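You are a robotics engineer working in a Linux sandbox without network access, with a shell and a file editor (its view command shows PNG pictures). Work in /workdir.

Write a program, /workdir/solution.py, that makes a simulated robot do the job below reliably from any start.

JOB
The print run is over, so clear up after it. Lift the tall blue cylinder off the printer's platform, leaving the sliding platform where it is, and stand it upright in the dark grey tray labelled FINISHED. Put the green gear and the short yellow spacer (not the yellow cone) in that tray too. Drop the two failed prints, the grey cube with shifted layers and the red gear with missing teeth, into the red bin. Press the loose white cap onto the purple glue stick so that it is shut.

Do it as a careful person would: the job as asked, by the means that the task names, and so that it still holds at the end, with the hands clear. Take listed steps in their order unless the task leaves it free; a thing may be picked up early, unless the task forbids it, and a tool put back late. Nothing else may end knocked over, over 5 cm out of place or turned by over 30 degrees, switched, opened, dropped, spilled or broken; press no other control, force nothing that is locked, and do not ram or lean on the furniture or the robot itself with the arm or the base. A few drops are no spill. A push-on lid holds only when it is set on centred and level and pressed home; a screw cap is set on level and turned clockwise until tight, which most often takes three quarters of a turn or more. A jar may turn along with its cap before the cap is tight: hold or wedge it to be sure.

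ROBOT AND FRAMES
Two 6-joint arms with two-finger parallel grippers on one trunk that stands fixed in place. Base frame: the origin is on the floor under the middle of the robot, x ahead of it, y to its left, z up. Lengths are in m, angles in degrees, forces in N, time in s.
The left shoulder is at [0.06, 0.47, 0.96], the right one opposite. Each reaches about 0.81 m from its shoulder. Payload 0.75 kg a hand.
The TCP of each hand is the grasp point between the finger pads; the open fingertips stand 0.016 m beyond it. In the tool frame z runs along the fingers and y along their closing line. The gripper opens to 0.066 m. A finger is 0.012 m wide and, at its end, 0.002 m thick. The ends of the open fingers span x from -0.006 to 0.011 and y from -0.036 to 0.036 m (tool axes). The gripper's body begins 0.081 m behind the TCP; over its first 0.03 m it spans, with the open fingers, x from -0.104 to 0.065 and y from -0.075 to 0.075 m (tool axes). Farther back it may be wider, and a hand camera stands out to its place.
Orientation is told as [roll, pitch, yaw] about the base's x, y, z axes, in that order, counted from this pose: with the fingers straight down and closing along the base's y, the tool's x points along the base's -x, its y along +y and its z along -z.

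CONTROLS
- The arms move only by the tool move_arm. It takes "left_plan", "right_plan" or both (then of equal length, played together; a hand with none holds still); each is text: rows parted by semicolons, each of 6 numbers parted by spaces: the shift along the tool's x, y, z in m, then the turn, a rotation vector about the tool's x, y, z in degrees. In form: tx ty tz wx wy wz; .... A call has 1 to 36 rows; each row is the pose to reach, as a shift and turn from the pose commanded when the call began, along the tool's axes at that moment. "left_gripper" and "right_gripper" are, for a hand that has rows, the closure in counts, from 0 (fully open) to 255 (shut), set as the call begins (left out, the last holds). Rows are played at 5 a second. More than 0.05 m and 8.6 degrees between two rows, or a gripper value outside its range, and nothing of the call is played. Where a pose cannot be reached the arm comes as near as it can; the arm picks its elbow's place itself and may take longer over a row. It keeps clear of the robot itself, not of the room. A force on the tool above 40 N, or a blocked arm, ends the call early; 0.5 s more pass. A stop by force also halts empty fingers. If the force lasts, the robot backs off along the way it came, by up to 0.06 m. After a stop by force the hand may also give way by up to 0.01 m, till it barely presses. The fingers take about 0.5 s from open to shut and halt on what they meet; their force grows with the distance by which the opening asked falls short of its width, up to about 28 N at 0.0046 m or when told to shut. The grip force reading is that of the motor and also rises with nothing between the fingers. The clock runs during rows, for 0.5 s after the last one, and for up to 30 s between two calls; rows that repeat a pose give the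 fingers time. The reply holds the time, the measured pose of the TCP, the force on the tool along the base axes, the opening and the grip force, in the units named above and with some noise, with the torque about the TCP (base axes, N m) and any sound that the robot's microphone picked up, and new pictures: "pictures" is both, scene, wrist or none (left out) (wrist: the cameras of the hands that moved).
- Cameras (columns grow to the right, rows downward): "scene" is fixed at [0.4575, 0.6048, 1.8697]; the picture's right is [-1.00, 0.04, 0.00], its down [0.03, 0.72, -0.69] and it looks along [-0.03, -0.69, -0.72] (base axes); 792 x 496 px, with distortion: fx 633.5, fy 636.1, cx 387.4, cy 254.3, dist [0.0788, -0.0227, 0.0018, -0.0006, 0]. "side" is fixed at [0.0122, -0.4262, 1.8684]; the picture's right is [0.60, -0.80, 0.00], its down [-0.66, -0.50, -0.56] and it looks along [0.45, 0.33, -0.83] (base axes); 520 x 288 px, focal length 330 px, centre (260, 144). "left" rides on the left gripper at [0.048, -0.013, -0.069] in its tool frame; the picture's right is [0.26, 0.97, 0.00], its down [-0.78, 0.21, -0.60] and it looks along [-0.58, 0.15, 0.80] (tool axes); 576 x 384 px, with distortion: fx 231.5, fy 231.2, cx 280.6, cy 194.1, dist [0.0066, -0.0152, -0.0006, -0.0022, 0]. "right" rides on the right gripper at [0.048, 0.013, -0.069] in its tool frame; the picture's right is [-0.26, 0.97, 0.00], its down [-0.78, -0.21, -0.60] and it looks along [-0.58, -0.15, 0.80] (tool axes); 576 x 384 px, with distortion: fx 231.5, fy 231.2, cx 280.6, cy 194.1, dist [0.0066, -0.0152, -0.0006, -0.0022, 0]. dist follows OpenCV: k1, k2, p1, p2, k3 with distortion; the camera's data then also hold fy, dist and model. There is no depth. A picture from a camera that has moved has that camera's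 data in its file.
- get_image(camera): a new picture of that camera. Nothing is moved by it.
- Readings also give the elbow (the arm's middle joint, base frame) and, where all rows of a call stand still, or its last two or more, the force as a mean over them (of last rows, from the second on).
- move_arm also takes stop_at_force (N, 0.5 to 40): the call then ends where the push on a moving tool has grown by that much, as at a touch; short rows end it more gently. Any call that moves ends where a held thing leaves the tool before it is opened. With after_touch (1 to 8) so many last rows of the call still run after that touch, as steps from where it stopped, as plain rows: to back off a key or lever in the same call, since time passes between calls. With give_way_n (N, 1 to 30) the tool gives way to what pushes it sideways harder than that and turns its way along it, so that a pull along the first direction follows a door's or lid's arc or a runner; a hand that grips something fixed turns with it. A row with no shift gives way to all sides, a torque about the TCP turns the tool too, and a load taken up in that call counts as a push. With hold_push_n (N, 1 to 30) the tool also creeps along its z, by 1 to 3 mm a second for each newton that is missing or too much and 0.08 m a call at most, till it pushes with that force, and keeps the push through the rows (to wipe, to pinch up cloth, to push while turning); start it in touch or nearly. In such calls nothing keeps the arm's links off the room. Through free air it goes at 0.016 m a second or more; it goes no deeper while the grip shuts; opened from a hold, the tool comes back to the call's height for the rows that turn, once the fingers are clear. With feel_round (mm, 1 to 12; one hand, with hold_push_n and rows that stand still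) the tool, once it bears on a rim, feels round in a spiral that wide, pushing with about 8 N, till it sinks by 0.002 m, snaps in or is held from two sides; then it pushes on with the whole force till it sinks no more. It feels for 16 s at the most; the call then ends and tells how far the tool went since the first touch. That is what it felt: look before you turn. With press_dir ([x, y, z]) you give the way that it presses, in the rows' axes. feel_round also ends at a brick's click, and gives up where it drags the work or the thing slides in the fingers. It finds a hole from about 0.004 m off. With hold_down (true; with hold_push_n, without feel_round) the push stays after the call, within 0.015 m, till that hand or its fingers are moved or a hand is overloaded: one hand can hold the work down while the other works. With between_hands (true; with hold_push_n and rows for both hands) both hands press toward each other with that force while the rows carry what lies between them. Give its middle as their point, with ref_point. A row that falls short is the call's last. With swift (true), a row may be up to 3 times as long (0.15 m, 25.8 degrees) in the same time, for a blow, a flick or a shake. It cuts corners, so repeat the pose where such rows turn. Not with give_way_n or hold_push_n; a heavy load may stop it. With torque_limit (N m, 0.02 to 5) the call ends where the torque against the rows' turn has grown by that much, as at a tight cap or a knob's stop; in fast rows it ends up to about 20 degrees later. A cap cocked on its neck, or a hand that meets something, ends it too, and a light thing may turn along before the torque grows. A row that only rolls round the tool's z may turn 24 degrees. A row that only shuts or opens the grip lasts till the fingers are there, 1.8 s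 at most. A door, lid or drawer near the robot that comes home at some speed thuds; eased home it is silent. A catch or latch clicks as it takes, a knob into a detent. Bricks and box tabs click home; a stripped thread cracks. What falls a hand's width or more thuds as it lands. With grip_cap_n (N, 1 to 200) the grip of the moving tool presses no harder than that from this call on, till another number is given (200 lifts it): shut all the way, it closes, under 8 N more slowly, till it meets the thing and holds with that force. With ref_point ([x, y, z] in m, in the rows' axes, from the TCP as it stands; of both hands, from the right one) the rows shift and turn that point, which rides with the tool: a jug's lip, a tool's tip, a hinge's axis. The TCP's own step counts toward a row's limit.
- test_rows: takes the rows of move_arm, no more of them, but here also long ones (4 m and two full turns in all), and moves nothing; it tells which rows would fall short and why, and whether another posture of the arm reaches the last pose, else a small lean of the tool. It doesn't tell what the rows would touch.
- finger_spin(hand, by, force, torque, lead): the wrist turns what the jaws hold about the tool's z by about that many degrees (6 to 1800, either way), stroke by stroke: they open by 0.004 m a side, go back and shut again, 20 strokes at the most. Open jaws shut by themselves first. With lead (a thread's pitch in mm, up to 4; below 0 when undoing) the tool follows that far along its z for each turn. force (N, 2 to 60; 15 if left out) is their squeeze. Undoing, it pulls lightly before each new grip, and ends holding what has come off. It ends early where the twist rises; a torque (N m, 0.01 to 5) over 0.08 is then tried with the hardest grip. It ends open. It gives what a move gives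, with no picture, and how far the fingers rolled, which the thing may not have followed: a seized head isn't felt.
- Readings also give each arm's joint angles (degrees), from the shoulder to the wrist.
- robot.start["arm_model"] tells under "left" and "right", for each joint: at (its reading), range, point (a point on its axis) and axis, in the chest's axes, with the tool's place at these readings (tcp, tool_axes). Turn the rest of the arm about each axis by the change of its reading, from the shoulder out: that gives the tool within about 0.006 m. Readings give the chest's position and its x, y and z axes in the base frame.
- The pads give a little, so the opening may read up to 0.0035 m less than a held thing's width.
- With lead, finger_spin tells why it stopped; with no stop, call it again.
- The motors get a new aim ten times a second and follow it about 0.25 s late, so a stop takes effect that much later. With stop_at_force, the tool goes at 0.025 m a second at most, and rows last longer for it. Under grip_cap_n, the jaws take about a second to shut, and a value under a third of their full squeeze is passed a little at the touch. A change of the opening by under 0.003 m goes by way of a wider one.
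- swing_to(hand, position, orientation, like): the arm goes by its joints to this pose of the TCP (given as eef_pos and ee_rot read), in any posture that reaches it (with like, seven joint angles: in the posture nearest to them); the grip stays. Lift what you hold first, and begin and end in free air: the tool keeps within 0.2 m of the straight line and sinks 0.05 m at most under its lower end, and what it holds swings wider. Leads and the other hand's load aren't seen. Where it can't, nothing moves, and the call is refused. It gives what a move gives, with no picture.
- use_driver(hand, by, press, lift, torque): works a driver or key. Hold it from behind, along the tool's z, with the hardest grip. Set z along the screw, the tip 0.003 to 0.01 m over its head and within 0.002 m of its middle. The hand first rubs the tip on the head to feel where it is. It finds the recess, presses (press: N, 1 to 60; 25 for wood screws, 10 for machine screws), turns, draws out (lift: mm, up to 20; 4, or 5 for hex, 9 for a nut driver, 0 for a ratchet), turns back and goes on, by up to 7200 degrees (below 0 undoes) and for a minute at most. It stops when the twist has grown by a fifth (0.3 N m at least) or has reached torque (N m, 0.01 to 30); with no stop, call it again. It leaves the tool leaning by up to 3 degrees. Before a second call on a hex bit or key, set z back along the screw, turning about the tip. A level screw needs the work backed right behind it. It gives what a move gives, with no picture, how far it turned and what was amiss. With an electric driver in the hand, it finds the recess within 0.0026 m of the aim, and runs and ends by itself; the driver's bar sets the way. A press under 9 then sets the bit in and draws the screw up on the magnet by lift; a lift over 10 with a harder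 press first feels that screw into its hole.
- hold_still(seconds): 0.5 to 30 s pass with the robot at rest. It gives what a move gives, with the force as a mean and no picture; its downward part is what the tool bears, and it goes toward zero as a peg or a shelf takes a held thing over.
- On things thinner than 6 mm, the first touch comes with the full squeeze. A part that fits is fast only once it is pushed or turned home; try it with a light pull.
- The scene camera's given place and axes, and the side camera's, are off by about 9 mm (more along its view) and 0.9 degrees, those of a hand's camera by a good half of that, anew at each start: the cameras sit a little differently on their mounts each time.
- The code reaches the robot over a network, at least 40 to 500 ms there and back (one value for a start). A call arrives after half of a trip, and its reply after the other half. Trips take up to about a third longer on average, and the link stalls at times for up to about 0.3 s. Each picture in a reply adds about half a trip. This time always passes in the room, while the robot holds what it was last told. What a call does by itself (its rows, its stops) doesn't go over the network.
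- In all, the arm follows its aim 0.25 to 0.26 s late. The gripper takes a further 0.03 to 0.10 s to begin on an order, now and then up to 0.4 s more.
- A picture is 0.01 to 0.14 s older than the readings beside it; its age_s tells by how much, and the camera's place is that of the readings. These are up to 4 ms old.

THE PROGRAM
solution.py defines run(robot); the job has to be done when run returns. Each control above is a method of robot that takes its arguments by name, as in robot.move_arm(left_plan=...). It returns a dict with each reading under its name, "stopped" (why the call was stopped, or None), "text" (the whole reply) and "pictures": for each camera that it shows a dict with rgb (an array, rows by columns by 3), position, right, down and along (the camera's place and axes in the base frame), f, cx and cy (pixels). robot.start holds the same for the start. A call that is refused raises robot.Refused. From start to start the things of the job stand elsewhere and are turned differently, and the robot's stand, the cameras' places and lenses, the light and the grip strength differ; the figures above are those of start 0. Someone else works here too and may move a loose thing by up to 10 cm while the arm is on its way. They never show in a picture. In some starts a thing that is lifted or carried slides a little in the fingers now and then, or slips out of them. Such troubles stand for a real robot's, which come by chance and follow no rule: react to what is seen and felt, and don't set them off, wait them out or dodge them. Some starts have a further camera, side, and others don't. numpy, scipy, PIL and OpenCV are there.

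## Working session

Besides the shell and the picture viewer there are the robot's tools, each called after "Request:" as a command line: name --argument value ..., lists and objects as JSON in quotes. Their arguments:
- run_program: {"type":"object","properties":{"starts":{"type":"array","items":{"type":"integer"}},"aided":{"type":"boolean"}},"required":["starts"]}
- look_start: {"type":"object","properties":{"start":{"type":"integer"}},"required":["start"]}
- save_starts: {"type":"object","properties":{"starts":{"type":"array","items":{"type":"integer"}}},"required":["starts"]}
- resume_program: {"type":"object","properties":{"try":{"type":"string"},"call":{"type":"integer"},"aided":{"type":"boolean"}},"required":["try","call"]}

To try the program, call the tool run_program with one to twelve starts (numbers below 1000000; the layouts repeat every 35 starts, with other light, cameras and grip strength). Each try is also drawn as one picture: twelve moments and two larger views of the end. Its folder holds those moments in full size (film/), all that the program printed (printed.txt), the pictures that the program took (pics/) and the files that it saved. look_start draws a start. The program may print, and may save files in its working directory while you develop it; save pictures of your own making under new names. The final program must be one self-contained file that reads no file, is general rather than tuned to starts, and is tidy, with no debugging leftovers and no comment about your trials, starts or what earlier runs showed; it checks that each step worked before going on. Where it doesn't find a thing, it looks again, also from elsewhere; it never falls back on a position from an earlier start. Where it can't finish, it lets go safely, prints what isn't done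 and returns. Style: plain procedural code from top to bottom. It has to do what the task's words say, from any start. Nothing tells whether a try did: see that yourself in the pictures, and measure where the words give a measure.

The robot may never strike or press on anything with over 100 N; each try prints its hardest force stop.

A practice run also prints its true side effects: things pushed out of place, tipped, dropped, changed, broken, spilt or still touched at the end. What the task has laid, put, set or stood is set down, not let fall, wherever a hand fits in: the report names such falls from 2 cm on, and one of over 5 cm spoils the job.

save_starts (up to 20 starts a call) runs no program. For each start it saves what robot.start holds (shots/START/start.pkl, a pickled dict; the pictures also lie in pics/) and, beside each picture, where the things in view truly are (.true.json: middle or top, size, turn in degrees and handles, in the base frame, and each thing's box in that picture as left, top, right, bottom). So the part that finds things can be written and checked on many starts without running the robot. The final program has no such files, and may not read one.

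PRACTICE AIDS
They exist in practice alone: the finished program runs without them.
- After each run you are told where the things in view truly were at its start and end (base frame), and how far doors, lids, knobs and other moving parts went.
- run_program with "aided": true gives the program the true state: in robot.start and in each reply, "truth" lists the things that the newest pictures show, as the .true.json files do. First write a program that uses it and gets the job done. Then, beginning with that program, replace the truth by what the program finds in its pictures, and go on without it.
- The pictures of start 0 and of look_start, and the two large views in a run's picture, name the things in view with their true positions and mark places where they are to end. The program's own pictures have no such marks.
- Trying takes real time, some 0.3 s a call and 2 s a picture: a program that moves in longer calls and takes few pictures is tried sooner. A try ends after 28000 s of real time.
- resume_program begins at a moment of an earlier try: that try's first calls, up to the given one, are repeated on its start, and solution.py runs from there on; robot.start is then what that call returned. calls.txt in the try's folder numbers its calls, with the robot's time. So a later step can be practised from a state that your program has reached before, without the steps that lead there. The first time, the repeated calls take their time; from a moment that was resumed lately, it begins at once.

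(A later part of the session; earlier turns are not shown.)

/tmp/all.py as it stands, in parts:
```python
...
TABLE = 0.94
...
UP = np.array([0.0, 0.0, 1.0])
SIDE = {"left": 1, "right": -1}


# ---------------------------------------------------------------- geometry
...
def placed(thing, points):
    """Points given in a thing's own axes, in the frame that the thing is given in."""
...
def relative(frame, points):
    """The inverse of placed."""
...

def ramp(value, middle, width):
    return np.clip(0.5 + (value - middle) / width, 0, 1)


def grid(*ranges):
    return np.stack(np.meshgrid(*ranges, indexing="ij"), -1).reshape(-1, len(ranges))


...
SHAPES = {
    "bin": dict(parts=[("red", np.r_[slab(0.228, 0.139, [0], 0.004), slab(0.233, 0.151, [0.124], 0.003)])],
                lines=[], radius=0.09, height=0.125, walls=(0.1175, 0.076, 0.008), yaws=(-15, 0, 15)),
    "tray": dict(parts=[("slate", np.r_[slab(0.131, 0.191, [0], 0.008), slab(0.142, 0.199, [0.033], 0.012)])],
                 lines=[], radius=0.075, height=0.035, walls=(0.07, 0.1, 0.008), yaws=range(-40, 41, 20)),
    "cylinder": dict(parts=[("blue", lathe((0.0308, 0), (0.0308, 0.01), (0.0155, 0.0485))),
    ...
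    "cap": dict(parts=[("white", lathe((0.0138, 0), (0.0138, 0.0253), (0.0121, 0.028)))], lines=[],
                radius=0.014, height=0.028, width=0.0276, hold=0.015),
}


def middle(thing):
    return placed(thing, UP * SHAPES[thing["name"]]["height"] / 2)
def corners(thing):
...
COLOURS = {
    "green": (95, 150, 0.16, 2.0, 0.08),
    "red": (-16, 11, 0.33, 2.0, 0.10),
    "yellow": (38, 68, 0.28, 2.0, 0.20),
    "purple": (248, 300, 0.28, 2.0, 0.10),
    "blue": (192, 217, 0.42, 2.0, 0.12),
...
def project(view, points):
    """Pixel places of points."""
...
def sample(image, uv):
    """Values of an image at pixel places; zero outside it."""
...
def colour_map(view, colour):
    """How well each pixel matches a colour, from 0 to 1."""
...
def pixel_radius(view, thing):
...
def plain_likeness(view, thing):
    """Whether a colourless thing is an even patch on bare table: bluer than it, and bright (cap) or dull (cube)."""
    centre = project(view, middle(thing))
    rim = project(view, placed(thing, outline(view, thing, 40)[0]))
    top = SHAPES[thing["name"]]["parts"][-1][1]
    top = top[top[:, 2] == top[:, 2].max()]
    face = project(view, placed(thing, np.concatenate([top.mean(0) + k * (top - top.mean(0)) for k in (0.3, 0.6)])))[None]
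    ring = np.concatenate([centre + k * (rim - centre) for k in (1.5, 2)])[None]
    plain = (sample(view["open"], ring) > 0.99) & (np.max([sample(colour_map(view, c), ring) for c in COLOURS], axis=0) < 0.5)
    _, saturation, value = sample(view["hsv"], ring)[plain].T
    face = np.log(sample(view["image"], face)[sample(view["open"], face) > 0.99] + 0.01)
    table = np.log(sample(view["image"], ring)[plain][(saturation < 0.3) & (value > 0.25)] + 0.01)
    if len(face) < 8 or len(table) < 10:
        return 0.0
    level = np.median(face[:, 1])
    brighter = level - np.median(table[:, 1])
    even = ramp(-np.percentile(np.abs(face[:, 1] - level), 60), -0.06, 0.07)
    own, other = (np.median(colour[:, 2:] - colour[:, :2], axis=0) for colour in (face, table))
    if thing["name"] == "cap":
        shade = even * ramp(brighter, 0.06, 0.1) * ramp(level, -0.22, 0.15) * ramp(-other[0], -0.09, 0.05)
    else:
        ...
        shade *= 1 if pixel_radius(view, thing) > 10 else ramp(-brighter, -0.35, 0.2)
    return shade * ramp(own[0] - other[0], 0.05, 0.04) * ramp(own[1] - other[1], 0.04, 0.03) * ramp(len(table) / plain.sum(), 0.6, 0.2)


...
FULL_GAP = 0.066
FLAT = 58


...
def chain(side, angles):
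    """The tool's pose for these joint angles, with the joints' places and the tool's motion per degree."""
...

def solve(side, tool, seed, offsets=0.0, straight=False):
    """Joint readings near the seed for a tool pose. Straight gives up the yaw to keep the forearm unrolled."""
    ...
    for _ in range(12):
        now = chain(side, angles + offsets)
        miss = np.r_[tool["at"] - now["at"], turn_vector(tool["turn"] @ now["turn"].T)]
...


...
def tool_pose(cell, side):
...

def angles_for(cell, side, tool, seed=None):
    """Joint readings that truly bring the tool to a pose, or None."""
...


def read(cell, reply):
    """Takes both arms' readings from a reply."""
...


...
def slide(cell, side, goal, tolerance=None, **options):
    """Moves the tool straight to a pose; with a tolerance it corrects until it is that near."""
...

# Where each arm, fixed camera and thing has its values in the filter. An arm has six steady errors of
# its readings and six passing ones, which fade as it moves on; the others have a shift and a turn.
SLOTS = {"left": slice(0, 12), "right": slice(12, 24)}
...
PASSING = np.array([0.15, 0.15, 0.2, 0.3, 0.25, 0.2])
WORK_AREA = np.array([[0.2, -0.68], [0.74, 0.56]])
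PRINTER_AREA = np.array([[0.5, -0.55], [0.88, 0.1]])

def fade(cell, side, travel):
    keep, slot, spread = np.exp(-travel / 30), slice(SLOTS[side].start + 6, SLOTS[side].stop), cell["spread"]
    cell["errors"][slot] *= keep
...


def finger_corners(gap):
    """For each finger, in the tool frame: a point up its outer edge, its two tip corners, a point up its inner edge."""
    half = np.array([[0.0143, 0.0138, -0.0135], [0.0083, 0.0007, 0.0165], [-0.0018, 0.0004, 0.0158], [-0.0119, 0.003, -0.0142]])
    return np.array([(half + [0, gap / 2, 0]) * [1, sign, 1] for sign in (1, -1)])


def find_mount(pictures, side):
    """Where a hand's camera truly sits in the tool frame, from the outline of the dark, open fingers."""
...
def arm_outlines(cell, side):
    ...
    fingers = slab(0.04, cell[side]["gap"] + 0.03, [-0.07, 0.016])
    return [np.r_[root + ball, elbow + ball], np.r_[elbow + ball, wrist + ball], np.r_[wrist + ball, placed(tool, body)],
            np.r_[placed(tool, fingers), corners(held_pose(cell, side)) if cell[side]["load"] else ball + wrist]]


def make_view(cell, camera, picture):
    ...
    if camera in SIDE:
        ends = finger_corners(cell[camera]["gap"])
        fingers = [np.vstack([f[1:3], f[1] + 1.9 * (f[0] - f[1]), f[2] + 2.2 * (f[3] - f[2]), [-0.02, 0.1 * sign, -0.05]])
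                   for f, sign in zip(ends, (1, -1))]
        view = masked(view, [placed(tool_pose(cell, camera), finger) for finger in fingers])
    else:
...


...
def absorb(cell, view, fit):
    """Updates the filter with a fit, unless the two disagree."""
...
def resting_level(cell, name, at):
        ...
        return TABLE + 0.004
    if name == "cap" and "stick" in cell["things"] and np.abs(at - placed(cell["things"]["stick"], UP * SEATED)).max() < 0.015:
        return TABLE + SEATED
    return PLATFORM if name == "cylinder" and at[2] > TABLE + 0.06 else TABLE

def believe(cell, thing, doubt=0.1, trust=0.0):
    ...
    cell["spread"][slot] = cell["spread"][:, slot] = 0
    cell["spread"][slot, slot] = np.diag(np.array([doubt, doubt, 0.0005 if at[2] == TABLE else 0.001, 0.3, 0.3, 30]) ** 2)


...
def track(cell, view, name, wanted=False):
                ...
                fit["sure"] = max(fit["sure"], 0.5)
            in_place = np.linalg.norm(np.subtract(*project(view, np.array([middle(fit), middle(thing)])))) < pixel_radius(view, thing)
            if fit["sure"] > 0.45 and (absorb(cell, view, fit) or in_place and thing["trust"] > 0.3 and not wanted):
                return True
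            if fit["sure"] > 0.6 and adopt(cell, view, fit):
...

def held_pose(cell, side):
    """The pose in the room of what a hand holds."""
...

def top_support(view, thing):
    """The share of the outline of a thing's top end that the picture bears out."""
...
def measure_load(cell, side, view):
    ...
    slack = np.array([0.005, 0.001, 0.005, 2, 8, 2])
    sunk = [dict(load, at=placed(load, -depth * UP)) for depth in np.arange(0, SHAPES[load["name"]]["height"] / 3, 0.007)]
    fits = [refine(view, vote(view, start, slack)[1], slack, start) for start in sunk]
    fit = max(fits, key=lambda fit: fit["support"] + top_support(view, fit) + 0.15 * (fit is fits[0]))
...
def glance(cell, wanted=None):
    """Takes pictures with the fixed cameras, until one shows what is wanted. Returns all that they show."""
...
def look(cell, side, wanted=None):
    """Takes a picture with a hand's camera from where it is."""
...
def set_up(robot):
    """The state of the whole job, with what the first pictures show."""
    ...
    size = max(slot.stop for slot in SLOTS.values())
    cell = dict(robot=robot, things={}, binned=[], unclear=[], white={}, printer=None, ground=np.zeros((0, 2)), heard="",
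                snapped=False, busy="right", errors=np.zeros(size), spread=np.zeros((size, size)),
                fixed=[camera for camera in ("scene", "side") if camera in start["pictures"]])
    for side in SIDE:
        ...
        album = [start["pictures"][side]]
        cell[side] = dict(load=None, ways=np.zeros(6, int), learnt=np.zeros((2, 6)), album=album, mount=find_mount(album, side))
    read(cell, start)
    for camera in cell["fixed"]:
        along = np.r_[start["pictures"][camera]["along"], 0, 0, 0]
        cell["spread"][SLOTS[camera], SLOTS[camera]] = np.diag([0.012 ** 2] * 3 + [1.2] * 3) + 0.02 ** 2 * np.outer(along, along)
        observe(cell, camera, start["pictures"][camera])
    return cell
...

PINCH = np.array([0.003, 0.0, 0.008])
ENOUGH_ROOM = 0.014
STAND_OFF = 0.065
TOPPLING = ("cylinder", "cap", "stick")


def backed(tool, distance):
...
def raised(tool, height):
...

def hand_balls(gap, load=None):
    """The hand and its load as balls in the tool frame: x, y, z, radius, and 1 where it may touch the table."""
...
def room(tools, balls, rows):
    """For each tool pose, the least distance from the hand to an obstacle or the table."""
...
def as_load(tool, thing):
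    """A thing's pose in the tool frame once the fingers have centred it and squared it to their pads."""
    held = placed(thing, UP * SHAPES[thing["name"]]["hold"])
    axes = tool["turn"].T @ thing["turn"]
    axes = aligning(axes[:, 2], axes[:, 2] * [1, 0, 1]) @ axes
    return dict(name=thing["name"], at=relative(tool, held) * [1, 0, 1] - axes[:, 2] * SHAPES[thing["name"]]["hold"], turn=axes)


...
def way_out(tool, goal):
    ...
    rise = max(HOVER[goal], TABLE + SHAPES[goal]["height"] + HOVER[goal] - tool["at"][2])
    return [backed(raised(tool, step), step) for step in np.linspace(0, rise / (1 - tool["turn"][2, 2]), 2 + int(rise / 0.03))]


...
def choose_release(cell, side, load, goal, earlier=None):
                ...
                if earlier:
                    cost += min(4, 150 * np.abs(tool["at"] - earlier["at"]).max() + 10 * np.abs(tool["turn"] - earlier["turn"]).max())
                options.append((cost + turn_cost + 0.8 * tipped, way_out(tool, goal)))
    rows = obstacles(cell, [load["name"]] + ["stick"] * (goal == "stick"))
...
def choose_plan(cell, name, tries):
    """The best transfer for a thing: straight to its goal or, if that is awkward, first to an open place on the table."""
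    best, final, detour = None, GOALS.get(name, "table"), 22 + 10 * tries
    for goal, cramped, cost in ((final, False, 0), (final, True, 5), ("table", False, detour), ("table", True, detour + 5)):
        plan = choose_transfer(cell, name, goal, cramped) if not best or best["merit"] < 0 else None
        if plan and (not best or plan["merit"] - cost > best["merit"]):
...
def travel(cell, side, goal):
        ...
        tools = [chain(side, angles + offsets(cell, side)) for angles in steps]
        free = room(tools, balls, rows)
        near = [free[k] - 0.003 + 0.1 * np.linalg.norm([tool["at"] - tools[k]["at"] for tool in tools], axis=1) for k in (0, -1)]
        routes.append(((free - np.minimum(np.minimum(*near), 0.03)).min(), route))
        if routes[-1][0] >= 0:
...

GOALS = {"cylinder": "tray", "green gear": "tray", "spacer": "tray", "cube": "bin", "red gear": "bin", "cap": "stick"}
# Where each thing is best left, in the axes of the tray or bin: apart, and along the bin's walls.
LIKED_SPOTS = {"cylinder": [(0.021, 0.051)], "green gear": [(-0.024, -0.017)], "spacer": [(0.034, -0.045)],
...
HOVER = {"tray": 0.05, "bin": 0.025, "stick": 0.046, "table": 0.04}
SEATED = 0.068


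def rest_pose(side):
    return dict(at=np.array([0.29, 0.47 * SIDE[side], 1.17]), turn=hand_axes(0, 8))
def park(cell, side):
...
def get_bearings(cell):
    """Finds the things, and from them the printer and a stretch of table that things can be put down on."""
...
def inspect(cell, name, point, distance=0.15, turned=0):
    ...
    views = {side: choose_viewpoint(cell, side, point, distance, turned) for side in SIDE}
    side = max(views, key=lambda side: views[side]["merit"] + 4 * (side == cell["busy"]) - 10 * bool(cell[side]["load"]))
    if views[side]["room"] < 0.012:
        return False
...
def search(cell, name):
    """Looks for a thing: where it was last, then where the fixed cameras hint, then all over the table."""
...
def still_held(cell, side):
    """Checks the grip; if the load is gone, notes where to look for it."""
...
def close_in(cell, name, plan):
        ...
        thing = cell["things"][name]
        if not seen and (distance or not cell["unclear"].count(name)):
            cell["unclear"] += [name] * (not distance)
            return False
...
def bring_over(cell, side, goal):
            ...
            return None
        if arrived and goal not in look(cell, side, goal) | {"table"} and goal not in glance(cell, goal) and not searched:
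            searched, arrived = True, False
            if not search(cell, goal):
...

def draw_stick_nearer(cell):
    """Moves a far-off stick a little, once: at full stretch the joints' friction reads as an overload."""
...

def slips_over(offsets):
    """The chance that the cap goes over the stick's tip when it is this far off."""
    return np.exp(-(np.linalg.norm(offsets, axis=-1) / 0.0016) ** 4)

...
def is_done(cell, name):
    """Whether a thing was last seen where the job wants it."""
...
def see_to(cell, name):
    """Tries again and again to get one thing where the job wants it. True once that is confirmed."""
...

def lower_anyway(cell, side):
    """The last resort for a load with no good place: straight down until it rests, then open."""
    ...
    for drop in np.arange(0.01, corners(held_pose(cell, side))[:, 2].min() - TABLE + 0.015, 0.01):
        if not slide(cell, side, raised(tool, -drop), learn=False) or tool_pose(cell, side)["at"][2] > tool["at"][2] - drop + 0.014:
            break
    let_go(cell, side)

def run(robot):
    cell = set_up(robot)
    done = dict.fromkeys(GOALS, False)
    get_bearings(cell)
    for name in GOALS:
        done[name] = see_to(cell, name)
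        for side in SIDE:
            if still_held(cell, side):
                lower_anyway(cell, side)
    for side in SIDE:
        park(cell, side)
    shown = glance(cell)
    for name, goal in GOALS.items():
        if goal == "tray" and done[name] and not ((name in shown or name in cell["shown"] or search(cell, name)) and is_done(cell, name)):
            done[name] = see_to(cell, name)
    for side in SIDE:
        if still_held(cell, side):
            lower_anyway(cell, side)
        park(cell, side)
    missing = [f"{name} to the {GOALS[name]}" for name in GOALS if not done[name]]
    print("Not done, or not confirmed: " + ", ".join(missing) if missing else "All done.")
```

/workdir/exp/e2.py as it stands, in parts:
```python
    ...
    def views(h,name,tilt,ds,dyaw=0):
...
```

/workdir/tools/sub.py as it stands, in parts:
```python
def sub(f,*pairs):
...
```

```bash
cd /workdir && cat > /tmp/tidy.py <<'EOF'
import sys,re
sys.path.insert(0,'tools')
from sub import sub
def cut(f,start,end):
    s=open(f).read();i=s.index(start);j=s.index(end,i)
    open(f,'w').write(s[:i]+s[j:]);return s[i:j]
A,B,C,D,E,F,G=['src/'+n for n in 'a_head.py b_shapes.py c_vision.py d_arm.py e_world.py f_plan.py g_job.py'.split()]
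sub(A,('def ramp(value, middle, width):\n    return np.clip(0.5 + (value - middle) / width, 0, 1)',
 'def ramp(value, halfway, width):\n    """A soft threshold that rises from 0 to 1 over a width."""\n    return np.clip(0.5 + (value - halfway) / width, 0, 1)'),
 ('SIDE = {"left": 1, "right": -1}\n','SIDE = {"left": 1, "right": -1}\nGOALS = {"cylinder": "tray", "green gear": "tray", "spacer": "tray", "cube": "bin", "red gear": "bin", "cap": "stick"}\n'),
 ('def grid(*ranges):\n','def grid(*ranges):\n    """Every combination of values from the ranges, one a row."""\n'))
sub(B,('''                radius=0.014, height=0.028, width=0.0276, hold=0.015),
}
''','''                radius=0.014, height=0.028, width=0.0276, hold=0.015),
}
# Height of the cap's rim over the foot of the glue stick when it is shut.
SEATED = 0.068
'''))
sub(C,('''    face = project(view, placed(thing, np.concatenate([top.mean(0) + k * (top - top.mean(0)) for k in (0.3, 0.6)])))[None]
''','''    top = np.concatenate([top.mean(0) + k * (top - top.mean(0)) for k in (0.3, 0.6)])
    face = project(view, placed(thing, top))[None]
'''),
('''    plain = (sample(view["open"], ring) > 0.99) & (np.max([sample(colour_map(view, c), ring) for c in COLOURS], axis=0) < 0.5)
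''','''    coloured = np.max([sample(colour_map(view, colour), ring) for colour in COLOURS], axis=0)
    plain = (sample(view["open"], ring) > 0.99) & (coloured < 0.5)
'''),
('''    return shade * ramp(own[0] - other[0], 0.05, 0.04) * ramp(own[1] - other[1], 0.04, 0.03) * ramp(len(table) / plain.sum(), 0.6, 0.2)
''','''    bluer = ramp(own[0] - other[0], 0.05, 0.04) * ramp(own[1] - other[1], 0.04, 0.03)
    return shade * bluer * ramp(len(table) / plain.sum(), 0.6, 0.2)
'''))
slots=cut(E,'# Where each arm, fixed camera','WORK_AREA')
fade=cut(E,'def fade(','def finger_corners').replace('def fade(cell, side, travel):\n','def fade(cell, side, turned):\n    """Lets an arm\'s passing errors fade after its joints have turned by so much."""\n').replace('-travel /','-turned /')
held=cut(E,'def held_pose(','def top_support')
sub(D,('FLAT = 58\n','# The point of the tool frame where the pads bear, and the tilt from which the hand counts as flat.\nPINCH = np.array([0.003, 0.0, 0.008])\nFLAT = 58\n\n'+slots),
 ('def solve(side, tool, seed, offsets=0.0, straight=False):','def solve(side, tool, seed, errors=0.0, straight=False):'),
 ('now = chain(side, angles + offsets)','now = chain(side, angles + errors)'),
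 ('def angles_for(',held+'def angles_for('),
 ('def read(',fade+'def read('))
sub(E,('''    half = np.array([[0.0143, 0.0138, -0.0135], [0.0083, 0.0007, 0.0165], [-0.0018, 0.0004, 0.0158], [-0.0119, 0.003, -0.0142]])
''','''    half = np.array([[0.0143, 0.0138, -0.0135], [0.0083, 0.0007, 0.0165],
                     [-0.0018, 0.0004, 0.0158], [-0.0119, 0.003, -0.0142]])
'''),
('''    return [np.r_[root + ball, elbow + ball], np.r_[elbow + ball, wrist + ball], np.r_[wrist + ball, placed(tool, body)],
            np.r_[placed(tool, fingers), corners(held_pose(cell, side)) if cell[side]["load"] else ball + wrist]]
''','''    beside = corners(held_pose(cell, side)) if cell[side]["load"] else wrist + ball
    return [np.r_[root + ball, elbow + ball], np.r_[elbow + ball, wrist + ball],
            np.r_[wrist + ball, placed(tool, body)], np.r_[placed(tool, fingers), beside]]
'''),
('''        ends = finger_corners(cell[camera]["gap"])
        fingers = [np.vstack([f[1:3], f[1] + 1.9 * (f[0] - f[1]), f[2] + 2.2 * (f[3] - f[2]), [-0.02, 0.1 * sign, -0.05]])
                   for f, sign in zip(ends, (1, -1))]
''','''        fingers = [np.array([b, c, b + 1.9 * (a - b), c + 2.2 * (d - c), [-0.02, 0.1 * sign, -0.05]])
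                   for (a, b, c, d), sign in zip(finger_corners(cell[camera]["gap"]), (1, -1))]
'''),
('''    if name == "cap" and "stick" in cell["things"] and np.abs(at - placed(cell["things"]["stick"], UP * SEATED)).max() < 0.015:
''','''    stick = cell["things"].get("stick")
    if name == "cap" and stick and np.abs(at - placed(stick, UP * SEATED)).max() < 0.015:
'''),
('''    cell["spread"][slot, slot] = np.diag(np.array([doubt, doubt, 0.0005 if at[2] == TABLE else 0.001, 0.3, 0.3, 30]) ** 2)
''','''    cell["spread"][slot, slot] = np.diag([doubt, doubt, 0.0005 if at[2] == TABLE else 0.001, 0.3, 0.3, 30]) ** 2
'''),
('''            in_place = np.linalg.norm(np.subtract(*project(view, np.array([middle(fit), middle(thing)])))) < pixel_radius(view, thing)
            if fit["sure"] > 0.45 and (absorb(cell, view, fit) or in_place and thing["trust"] > 0.3 and not wanted):
''','''            apart = np.linalg.norm(project(view, middle(fit)) - project(view, middle(thing)))
            in_place = apart < pixel_radius(view, thing) and thing["trust"] > 0.3
            if fit["sure"] > 0.45 and (absorb(cell, view, fit) or (in_place and not wanted)):
'''),
('''    sunk = [dict(load, at=placed(load, -depth * UP)) for depth in np.arange(0, SHAPES[load["name"]]["height"] / 3, 0.007)]
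''','''    depths = np.arange(0, SHAPES[load["name"]]["height"] / 3, 0.007)
    sunk = [dict(load, at=placed(load, -depth * UP)) for depth in depths]
'''),
('''    cell = dict(robot=robot, things={}, binned=[], unclear=[], white={}, printer=None, ground=np.zeros((0, 2)), heard="",
                snapped=False, busy="right", errors=np.zeros(size), spread=np.zeros((size, size)),
''','''    cell = dict(robot=robot, things={}, binned=[], unclear=[], white={}, printer=None, ground=np.zeros((0, 2)),
                heard="", snapped=False, busy="right", errors=np.zeros(size), spread=np.zeros((size, size)),
'''),
('''        cell[side] = dict(load=None, ways=np.zeros(6, int), learnt=np.zeros((2, 6)), album=album, mount=find_mount(album, side))
''','''        cell[side] = dict(load=None, ways=np.zeros(6, int), learnt=np.zeros((2, 6)), album=album,
                          mount=find_mount(album, side))
'''),
('''        along = np.r_[start["pictures"][camera]["along"], 0, 0, 0]
        cell["spread"][SLOTS[camera], SLOTS[camera]] = np.diag([0.012 ** 2] * 3 + [1.2] * 3) + 0.02 ** 2 * np.outer(along, along)
''','''        slot, along = SLOTS[camera], np.r_[start["pictures"][camera]["along"], 0, 0, 0]
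        cell["spread"][slot, slot] = np.diag([0.012 ** 2] * 3 + [1.2] * 3) + 0.02 ** 2 * np.outer(along, along)
'''))
cut(G,'GOALS = {','# Where each thing is best left')
consts=cut(G,'# Where each thing is best left','SEATED = ')
sub(G,('SEATED = 0.068\n\n\n',''))
sub(F,('PINCH = np.array([0.003, 0.0, 0.008])\n',''),
('TOPPLING = ("cylinder", "cap", "stick")\n','TOPPLING = ("cylinder", "cap", "stick")\n'+consts),
('''    held = placed(thing, UP * SHAPES[thing["name"]]["hold"])
''','''    hold = SHAPES[thing["name"]]["hold"]
'''),
('''    return dict(name=thing["name"], at=relative(tool, held) * [1, 0, 1] - axes[:, 2] * SHAPES[thing["name"]]["hold"], turn=axes)
''','''    at = relative(tool, placed(thing, UP * hold)) * [1, 0, 1] - axes[:, 2] * hold
    return dict(name=thing["name"], at=at, turn=axes)
'''),
('''    return [backed(raised(tool, step), step) for step in np.linspace(0, rise / (1 - tool["turn"][2, 2]), 2 + int(rise / 0.03))]
''','''    steps = np.linspace(0, rise / (1 - tool["turn"][2, 2]), 2 + int(rise / 0.03))
    return [backed(raised(tool, step), step) for step in steps]
'''),
('''                    cost += min(4, 150 * np.abs(tool["at"] - earlier["at"]).max() + 10 * np.abs(tool["turn"] - earlier["turn"]).max())
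''','''                    shift, twist = difference(tool, earlier)
                    cost += min(4, 150 * shift + 10 * twist)
'''),
('def hand_balls(','''def difference(first, second):
    """The largest difference between the places of two poses, and between their axes."""
    return np.abs(first["at"] - second["at"]).max(), np.abs(first["turn"] - second["turn"]).max()


def hand_balls('''),
('''    """The best transfer for a thing: straight to its goal or, if that is awkward, first to an open place on the table."""
''','''    """The best transfer for a thing: straight to its goal or, if that is awkward, to an open place on the table."""
'''),
('''    for goal, cramped, cost in ((final, False, 0), (final, True, 5), ("table", False, detour), ("table", True, detour + 5)):
''','''    ways = (final, False, 0), (final, True, 5), ("table", False, detour), ("table", True, detour + 5)
    for goal, cramped, cost in ways:
'''),
('''        free = room(tools, balls, rows)
        near = [free[k] - 0.003 + 0.1 * np.linalg.norm([tool["at"] - tools[k]["at"] for tool in tools], axis=1) for k in (0, -1)]
''','''        free, places = room(tools, balls, rows), np.array([tool["at"] for tool in tools])
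        near = [free[k] - 0.003 + 0.1 * np.linalg.norm(places - places[k], axis=1) for k in (0, -1)]
'''))
lower=cut(G,'def lower_anyway(','def run(')
sub(G,('def draw_stick_nearer(',lower+'def draw_stick_nearer('),
('''    side = max(views, key=lambda side: views[side]["merit"] + 4 * (side == cell["busy"]) - 10 * bool(cell[side]["load"]))
''','''    merits = {side: views[side]["merit"] + 4 * (side == cell["busy"]) - 10 * bool(cell[side]["load"]) for side in SIDE}
    side = max(merits, key=merits.get)
'''),
('''        if arrived and np.abs(release["tool"]["at"] - earlier["at"]).max() < 0.012 and \\
                np.abs(release["tool"]["turn"] - earlier["turn"]).max() < 0.2:
''','''        if arrived and np.less(difference(release["tool"], earlier), (0.012, 0.2)).all():
'''),
('''        if arrived and goal not in look(cell, side, goal) | {"table"} and goal not in glance(cell, goal) and not searched:
''','''        lost = arrived and goal not in look(cell, side, goal) | {"table"} and goal not in glance(cell, goal)
        if lost and not searched:
'''),
('''        if not slide(cell, side, raised(tool, -drop), learn=False) or tool_pose(cell, side)["at"][2] > tool["at"][2] - drop + 0.014:
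''','''        lower = raised(tool, -drop)
        if not slide(cell, side, lower, learn=False) or tool_pose(cell, side)["at"][2] > lower["at"][2] + 0.014:
'''),
('''def slips_over(offsets):''','''def slips_over(misses):'''),('np.linalg.norm(offsets, axis=-1)','np.linalg.norm(misses, axis=-1)'),
('''        if np.linalg.norm(thing["at"] - planned["at"]) > 0.015 or free < min(plan["room"] - 0.003, 0.004) or \\
                (name == "cube" and twist > 12):
''','''        moved = np.linalg.norm(thing["at"] - planned["at"]) > 0.015 or (name == "cube" and twist > 12)
        if moved or free < min(plan["room"] - 0.003, 0.004):
'''),
('''        if not seen and (distance or not cell["unclear"].count(name)):
''','''        if not seen and (distance or name not in cell["unclear"]):
'''),
('''def run(robot):
    cell = set_up(robot)
    done = dict.fromkeys(GOALS, False)
    get_bearings(cell)
    for name in GOALS:
        done[name] = see_to(cell, name)
        for side in SIDE:
            if still_held(cell, side):
                lower_anyway(cell, side)
    for side in SIDE:
        park(cell, side)
    shown = glance(cell)
    for name, goal in GOALS.items():
        if goal == "tray" and done[name] and not ((name in shown or name in cell["shown"] or search(cell, name)) and is_done(cell, name)):
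            done[name] = see_to(cell, name)
    for side in SIDE:
        if still_held(cell, side):
            lower_anyway(cell, side)
        park(cell, side)
''','''def empty_hands(cell):
    for side in SIDE:
        if still_held(cell, side):
            lower_anyway(cell, side)


def run(robot):
    cell = set_up(robot)
    get_bearings(cell)

    done = {}
    for name in GOALS:
        done[name] = see_to(cell, name)
        empty_hands(cell)

    # Check that what went into the tray is still there.
    for side in SIDE:
        park(cell, side)
    shown = glance(cell)
    for name in [name for name, goal in GOALS.items() if goal == "tray" and done[name]]:
        found = name in shown or name in cell["shown"] or search(cell, name)
        if not (found and is_done(cell, name)):
            done[name] = see_to(cell, name)
            empty_hands(cell)

    for side in SIDE:
        park(cell, side)
'''))
EOF
python3 /tmp/tidy.py && cat src/*.py > /tmp/all.py && python3 tools/lint.py /tmp/all.py | sort -u; awk 'length>120 {print FILENAME": "FNR": "length": "$0}' src/*.py; diff -r old/src_v4 src | grep -c '^[<>]'; sed -n 1,25p src/d_arm.py; sed -n 1,12p src/e_world.py; sed -n 1,22p src/f_plan.py; sed -n 1,10p src/g_job.py
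```

```text
unused globals {'run'}
203


# ---------------------------------------------------------------- the arms

# For each joint: the step from the joint before it, and which of its own axes it turns about.
LINKS = [((0, 0, 0), 2), ((0, 0, 0), 1), ((0.0596, 0, 0.3), 1), ((0, 0, 0.3), 2), ((0, 0, 0), 1), ((0, 0, 0), 2)]
HAND_LENGTH = 0.1997
LOWEST = np.array([-150, -80, 22, -150, -90, -160])
HIGHEST = np.array([150, 62, 160, 150, 117, 160])
FINGERS_DOWN = np.diag([-1.0, 1.0, -1.0])
FULL_GAP = 0.066
# The point of the tool frame where the pads bear, and the tilt from which the hand counts as flat.
PINCH = np.array([0.003, 0.0, 0.008])
FLAT = 58

# Where each arm, fixed camera and thing has its values in the filter. An arm has six steady errors of
# its readings and six passing ones, which fade as it moves on; the others have a shift and a turn.
SLOTS = {"left": slice(0, 12), "right": slice(12, 24)}
SLOTS.update({name: slice(24 + 6 * k, 30 + 6 * k) for k, name in enumerate(["scene", "side", *SHAPES])})
STEADY = np.array([1.5, 1.0, 1.5, 3.0, 2.2, 1.5])
PASSING = np.array([0.15, 0.15, 0.2, 0.3, 0.25, 0.2])


def shoulder(side):
    return np.array([0.06, 0.47 * SIDE[side], 0.96])


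# ---------------------------------------------------------------- keeping track of the room

WORK_AREA = np.array([[0.2, -0.68], [0.74, 0.56]])
PRINTER_AREA = np.array([[0.5, -0.55], [0.88, 0.1]])


def finger_corners(gap):
    """For each finger, in the tool frame: a point up its outer edge, its two tip corners, a point up its inner edge."""
    half = np.array([[0.0143, 0.0138, -0.0135], [0.0083, 0.0007, 0.0165],
                     [-0.0018, 0.0004, 0.0158], [-0.0119, 0.003, -0.0142]])


# ---------------------------------------------------------------- choosing poses and routes

ENOUGH_ROOM = 0.014
STAND_OFF = 0.065
TOPPLING = ("cylinder", "cap", "stick")
# Where each thing is best left, in the axes of the tray or bin: apart, and along the bin's walls.
LIKED_SPOTS = {"cylinder": [(0.021, 0.051)], "green gear": [(-0.024, -0.017)], "spacer": [(0.034, -0.045)],
               "cube": [(-0.015, -0.038), (0.016, 0.04)], "red gear": [(-0.068, -0.028)]}
# The least, the liked and the most tilt of the hand; a flat hand passes under the print head.
TILTS = {"cylinder": (60, 60, 80), "stick": (60, 65, 70), "cap": (15, 30, 55), "others": (0, 20, 55)}
HOVER = {"tray": 0.05, "bin": 0.025, "stick": 0.046, "table": 0.04}


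def backed(tool, distance):
    return dict(tool, at=tool["at"] - distance * tool["turn"][:, 2])


def raised(tool, height):
    return dict(tool, at=tool["at"] + height * UP)



# ---------------------------------------------------------------- the job

def rest_pose(side):
    return dict(at=np.array([0.29, 0.47 * SIDE[side], 1.17]), turn=hand_axes(0, 8))


def park(cell, side):
    for _ in range(2):
```

```bash
cd /workdir && sed -i "s/^_SHIFT={.*}$/_SHIFT={}/" exp/tail.py && grep -n '^_SHIFT\|^_DROP\|^_NOSIDE' exp/tail.py && cat src/*.py > solution.py && python3 -c "import ast;ast.parse(open('solution.py').read())" && grep -n 'truth\|open(\|pickle\|print(' solution.py; wc solution.py; cp solution.py old/final_v1.py
```

```text
7:_NOSIDE=False
8:_DROP={}
83:_SHIFT={}
1643:    print("Not done, or not confirmed: " + ", ".join(missing) if missing else "All done.")
 1643 10132 79786 solution.py
```

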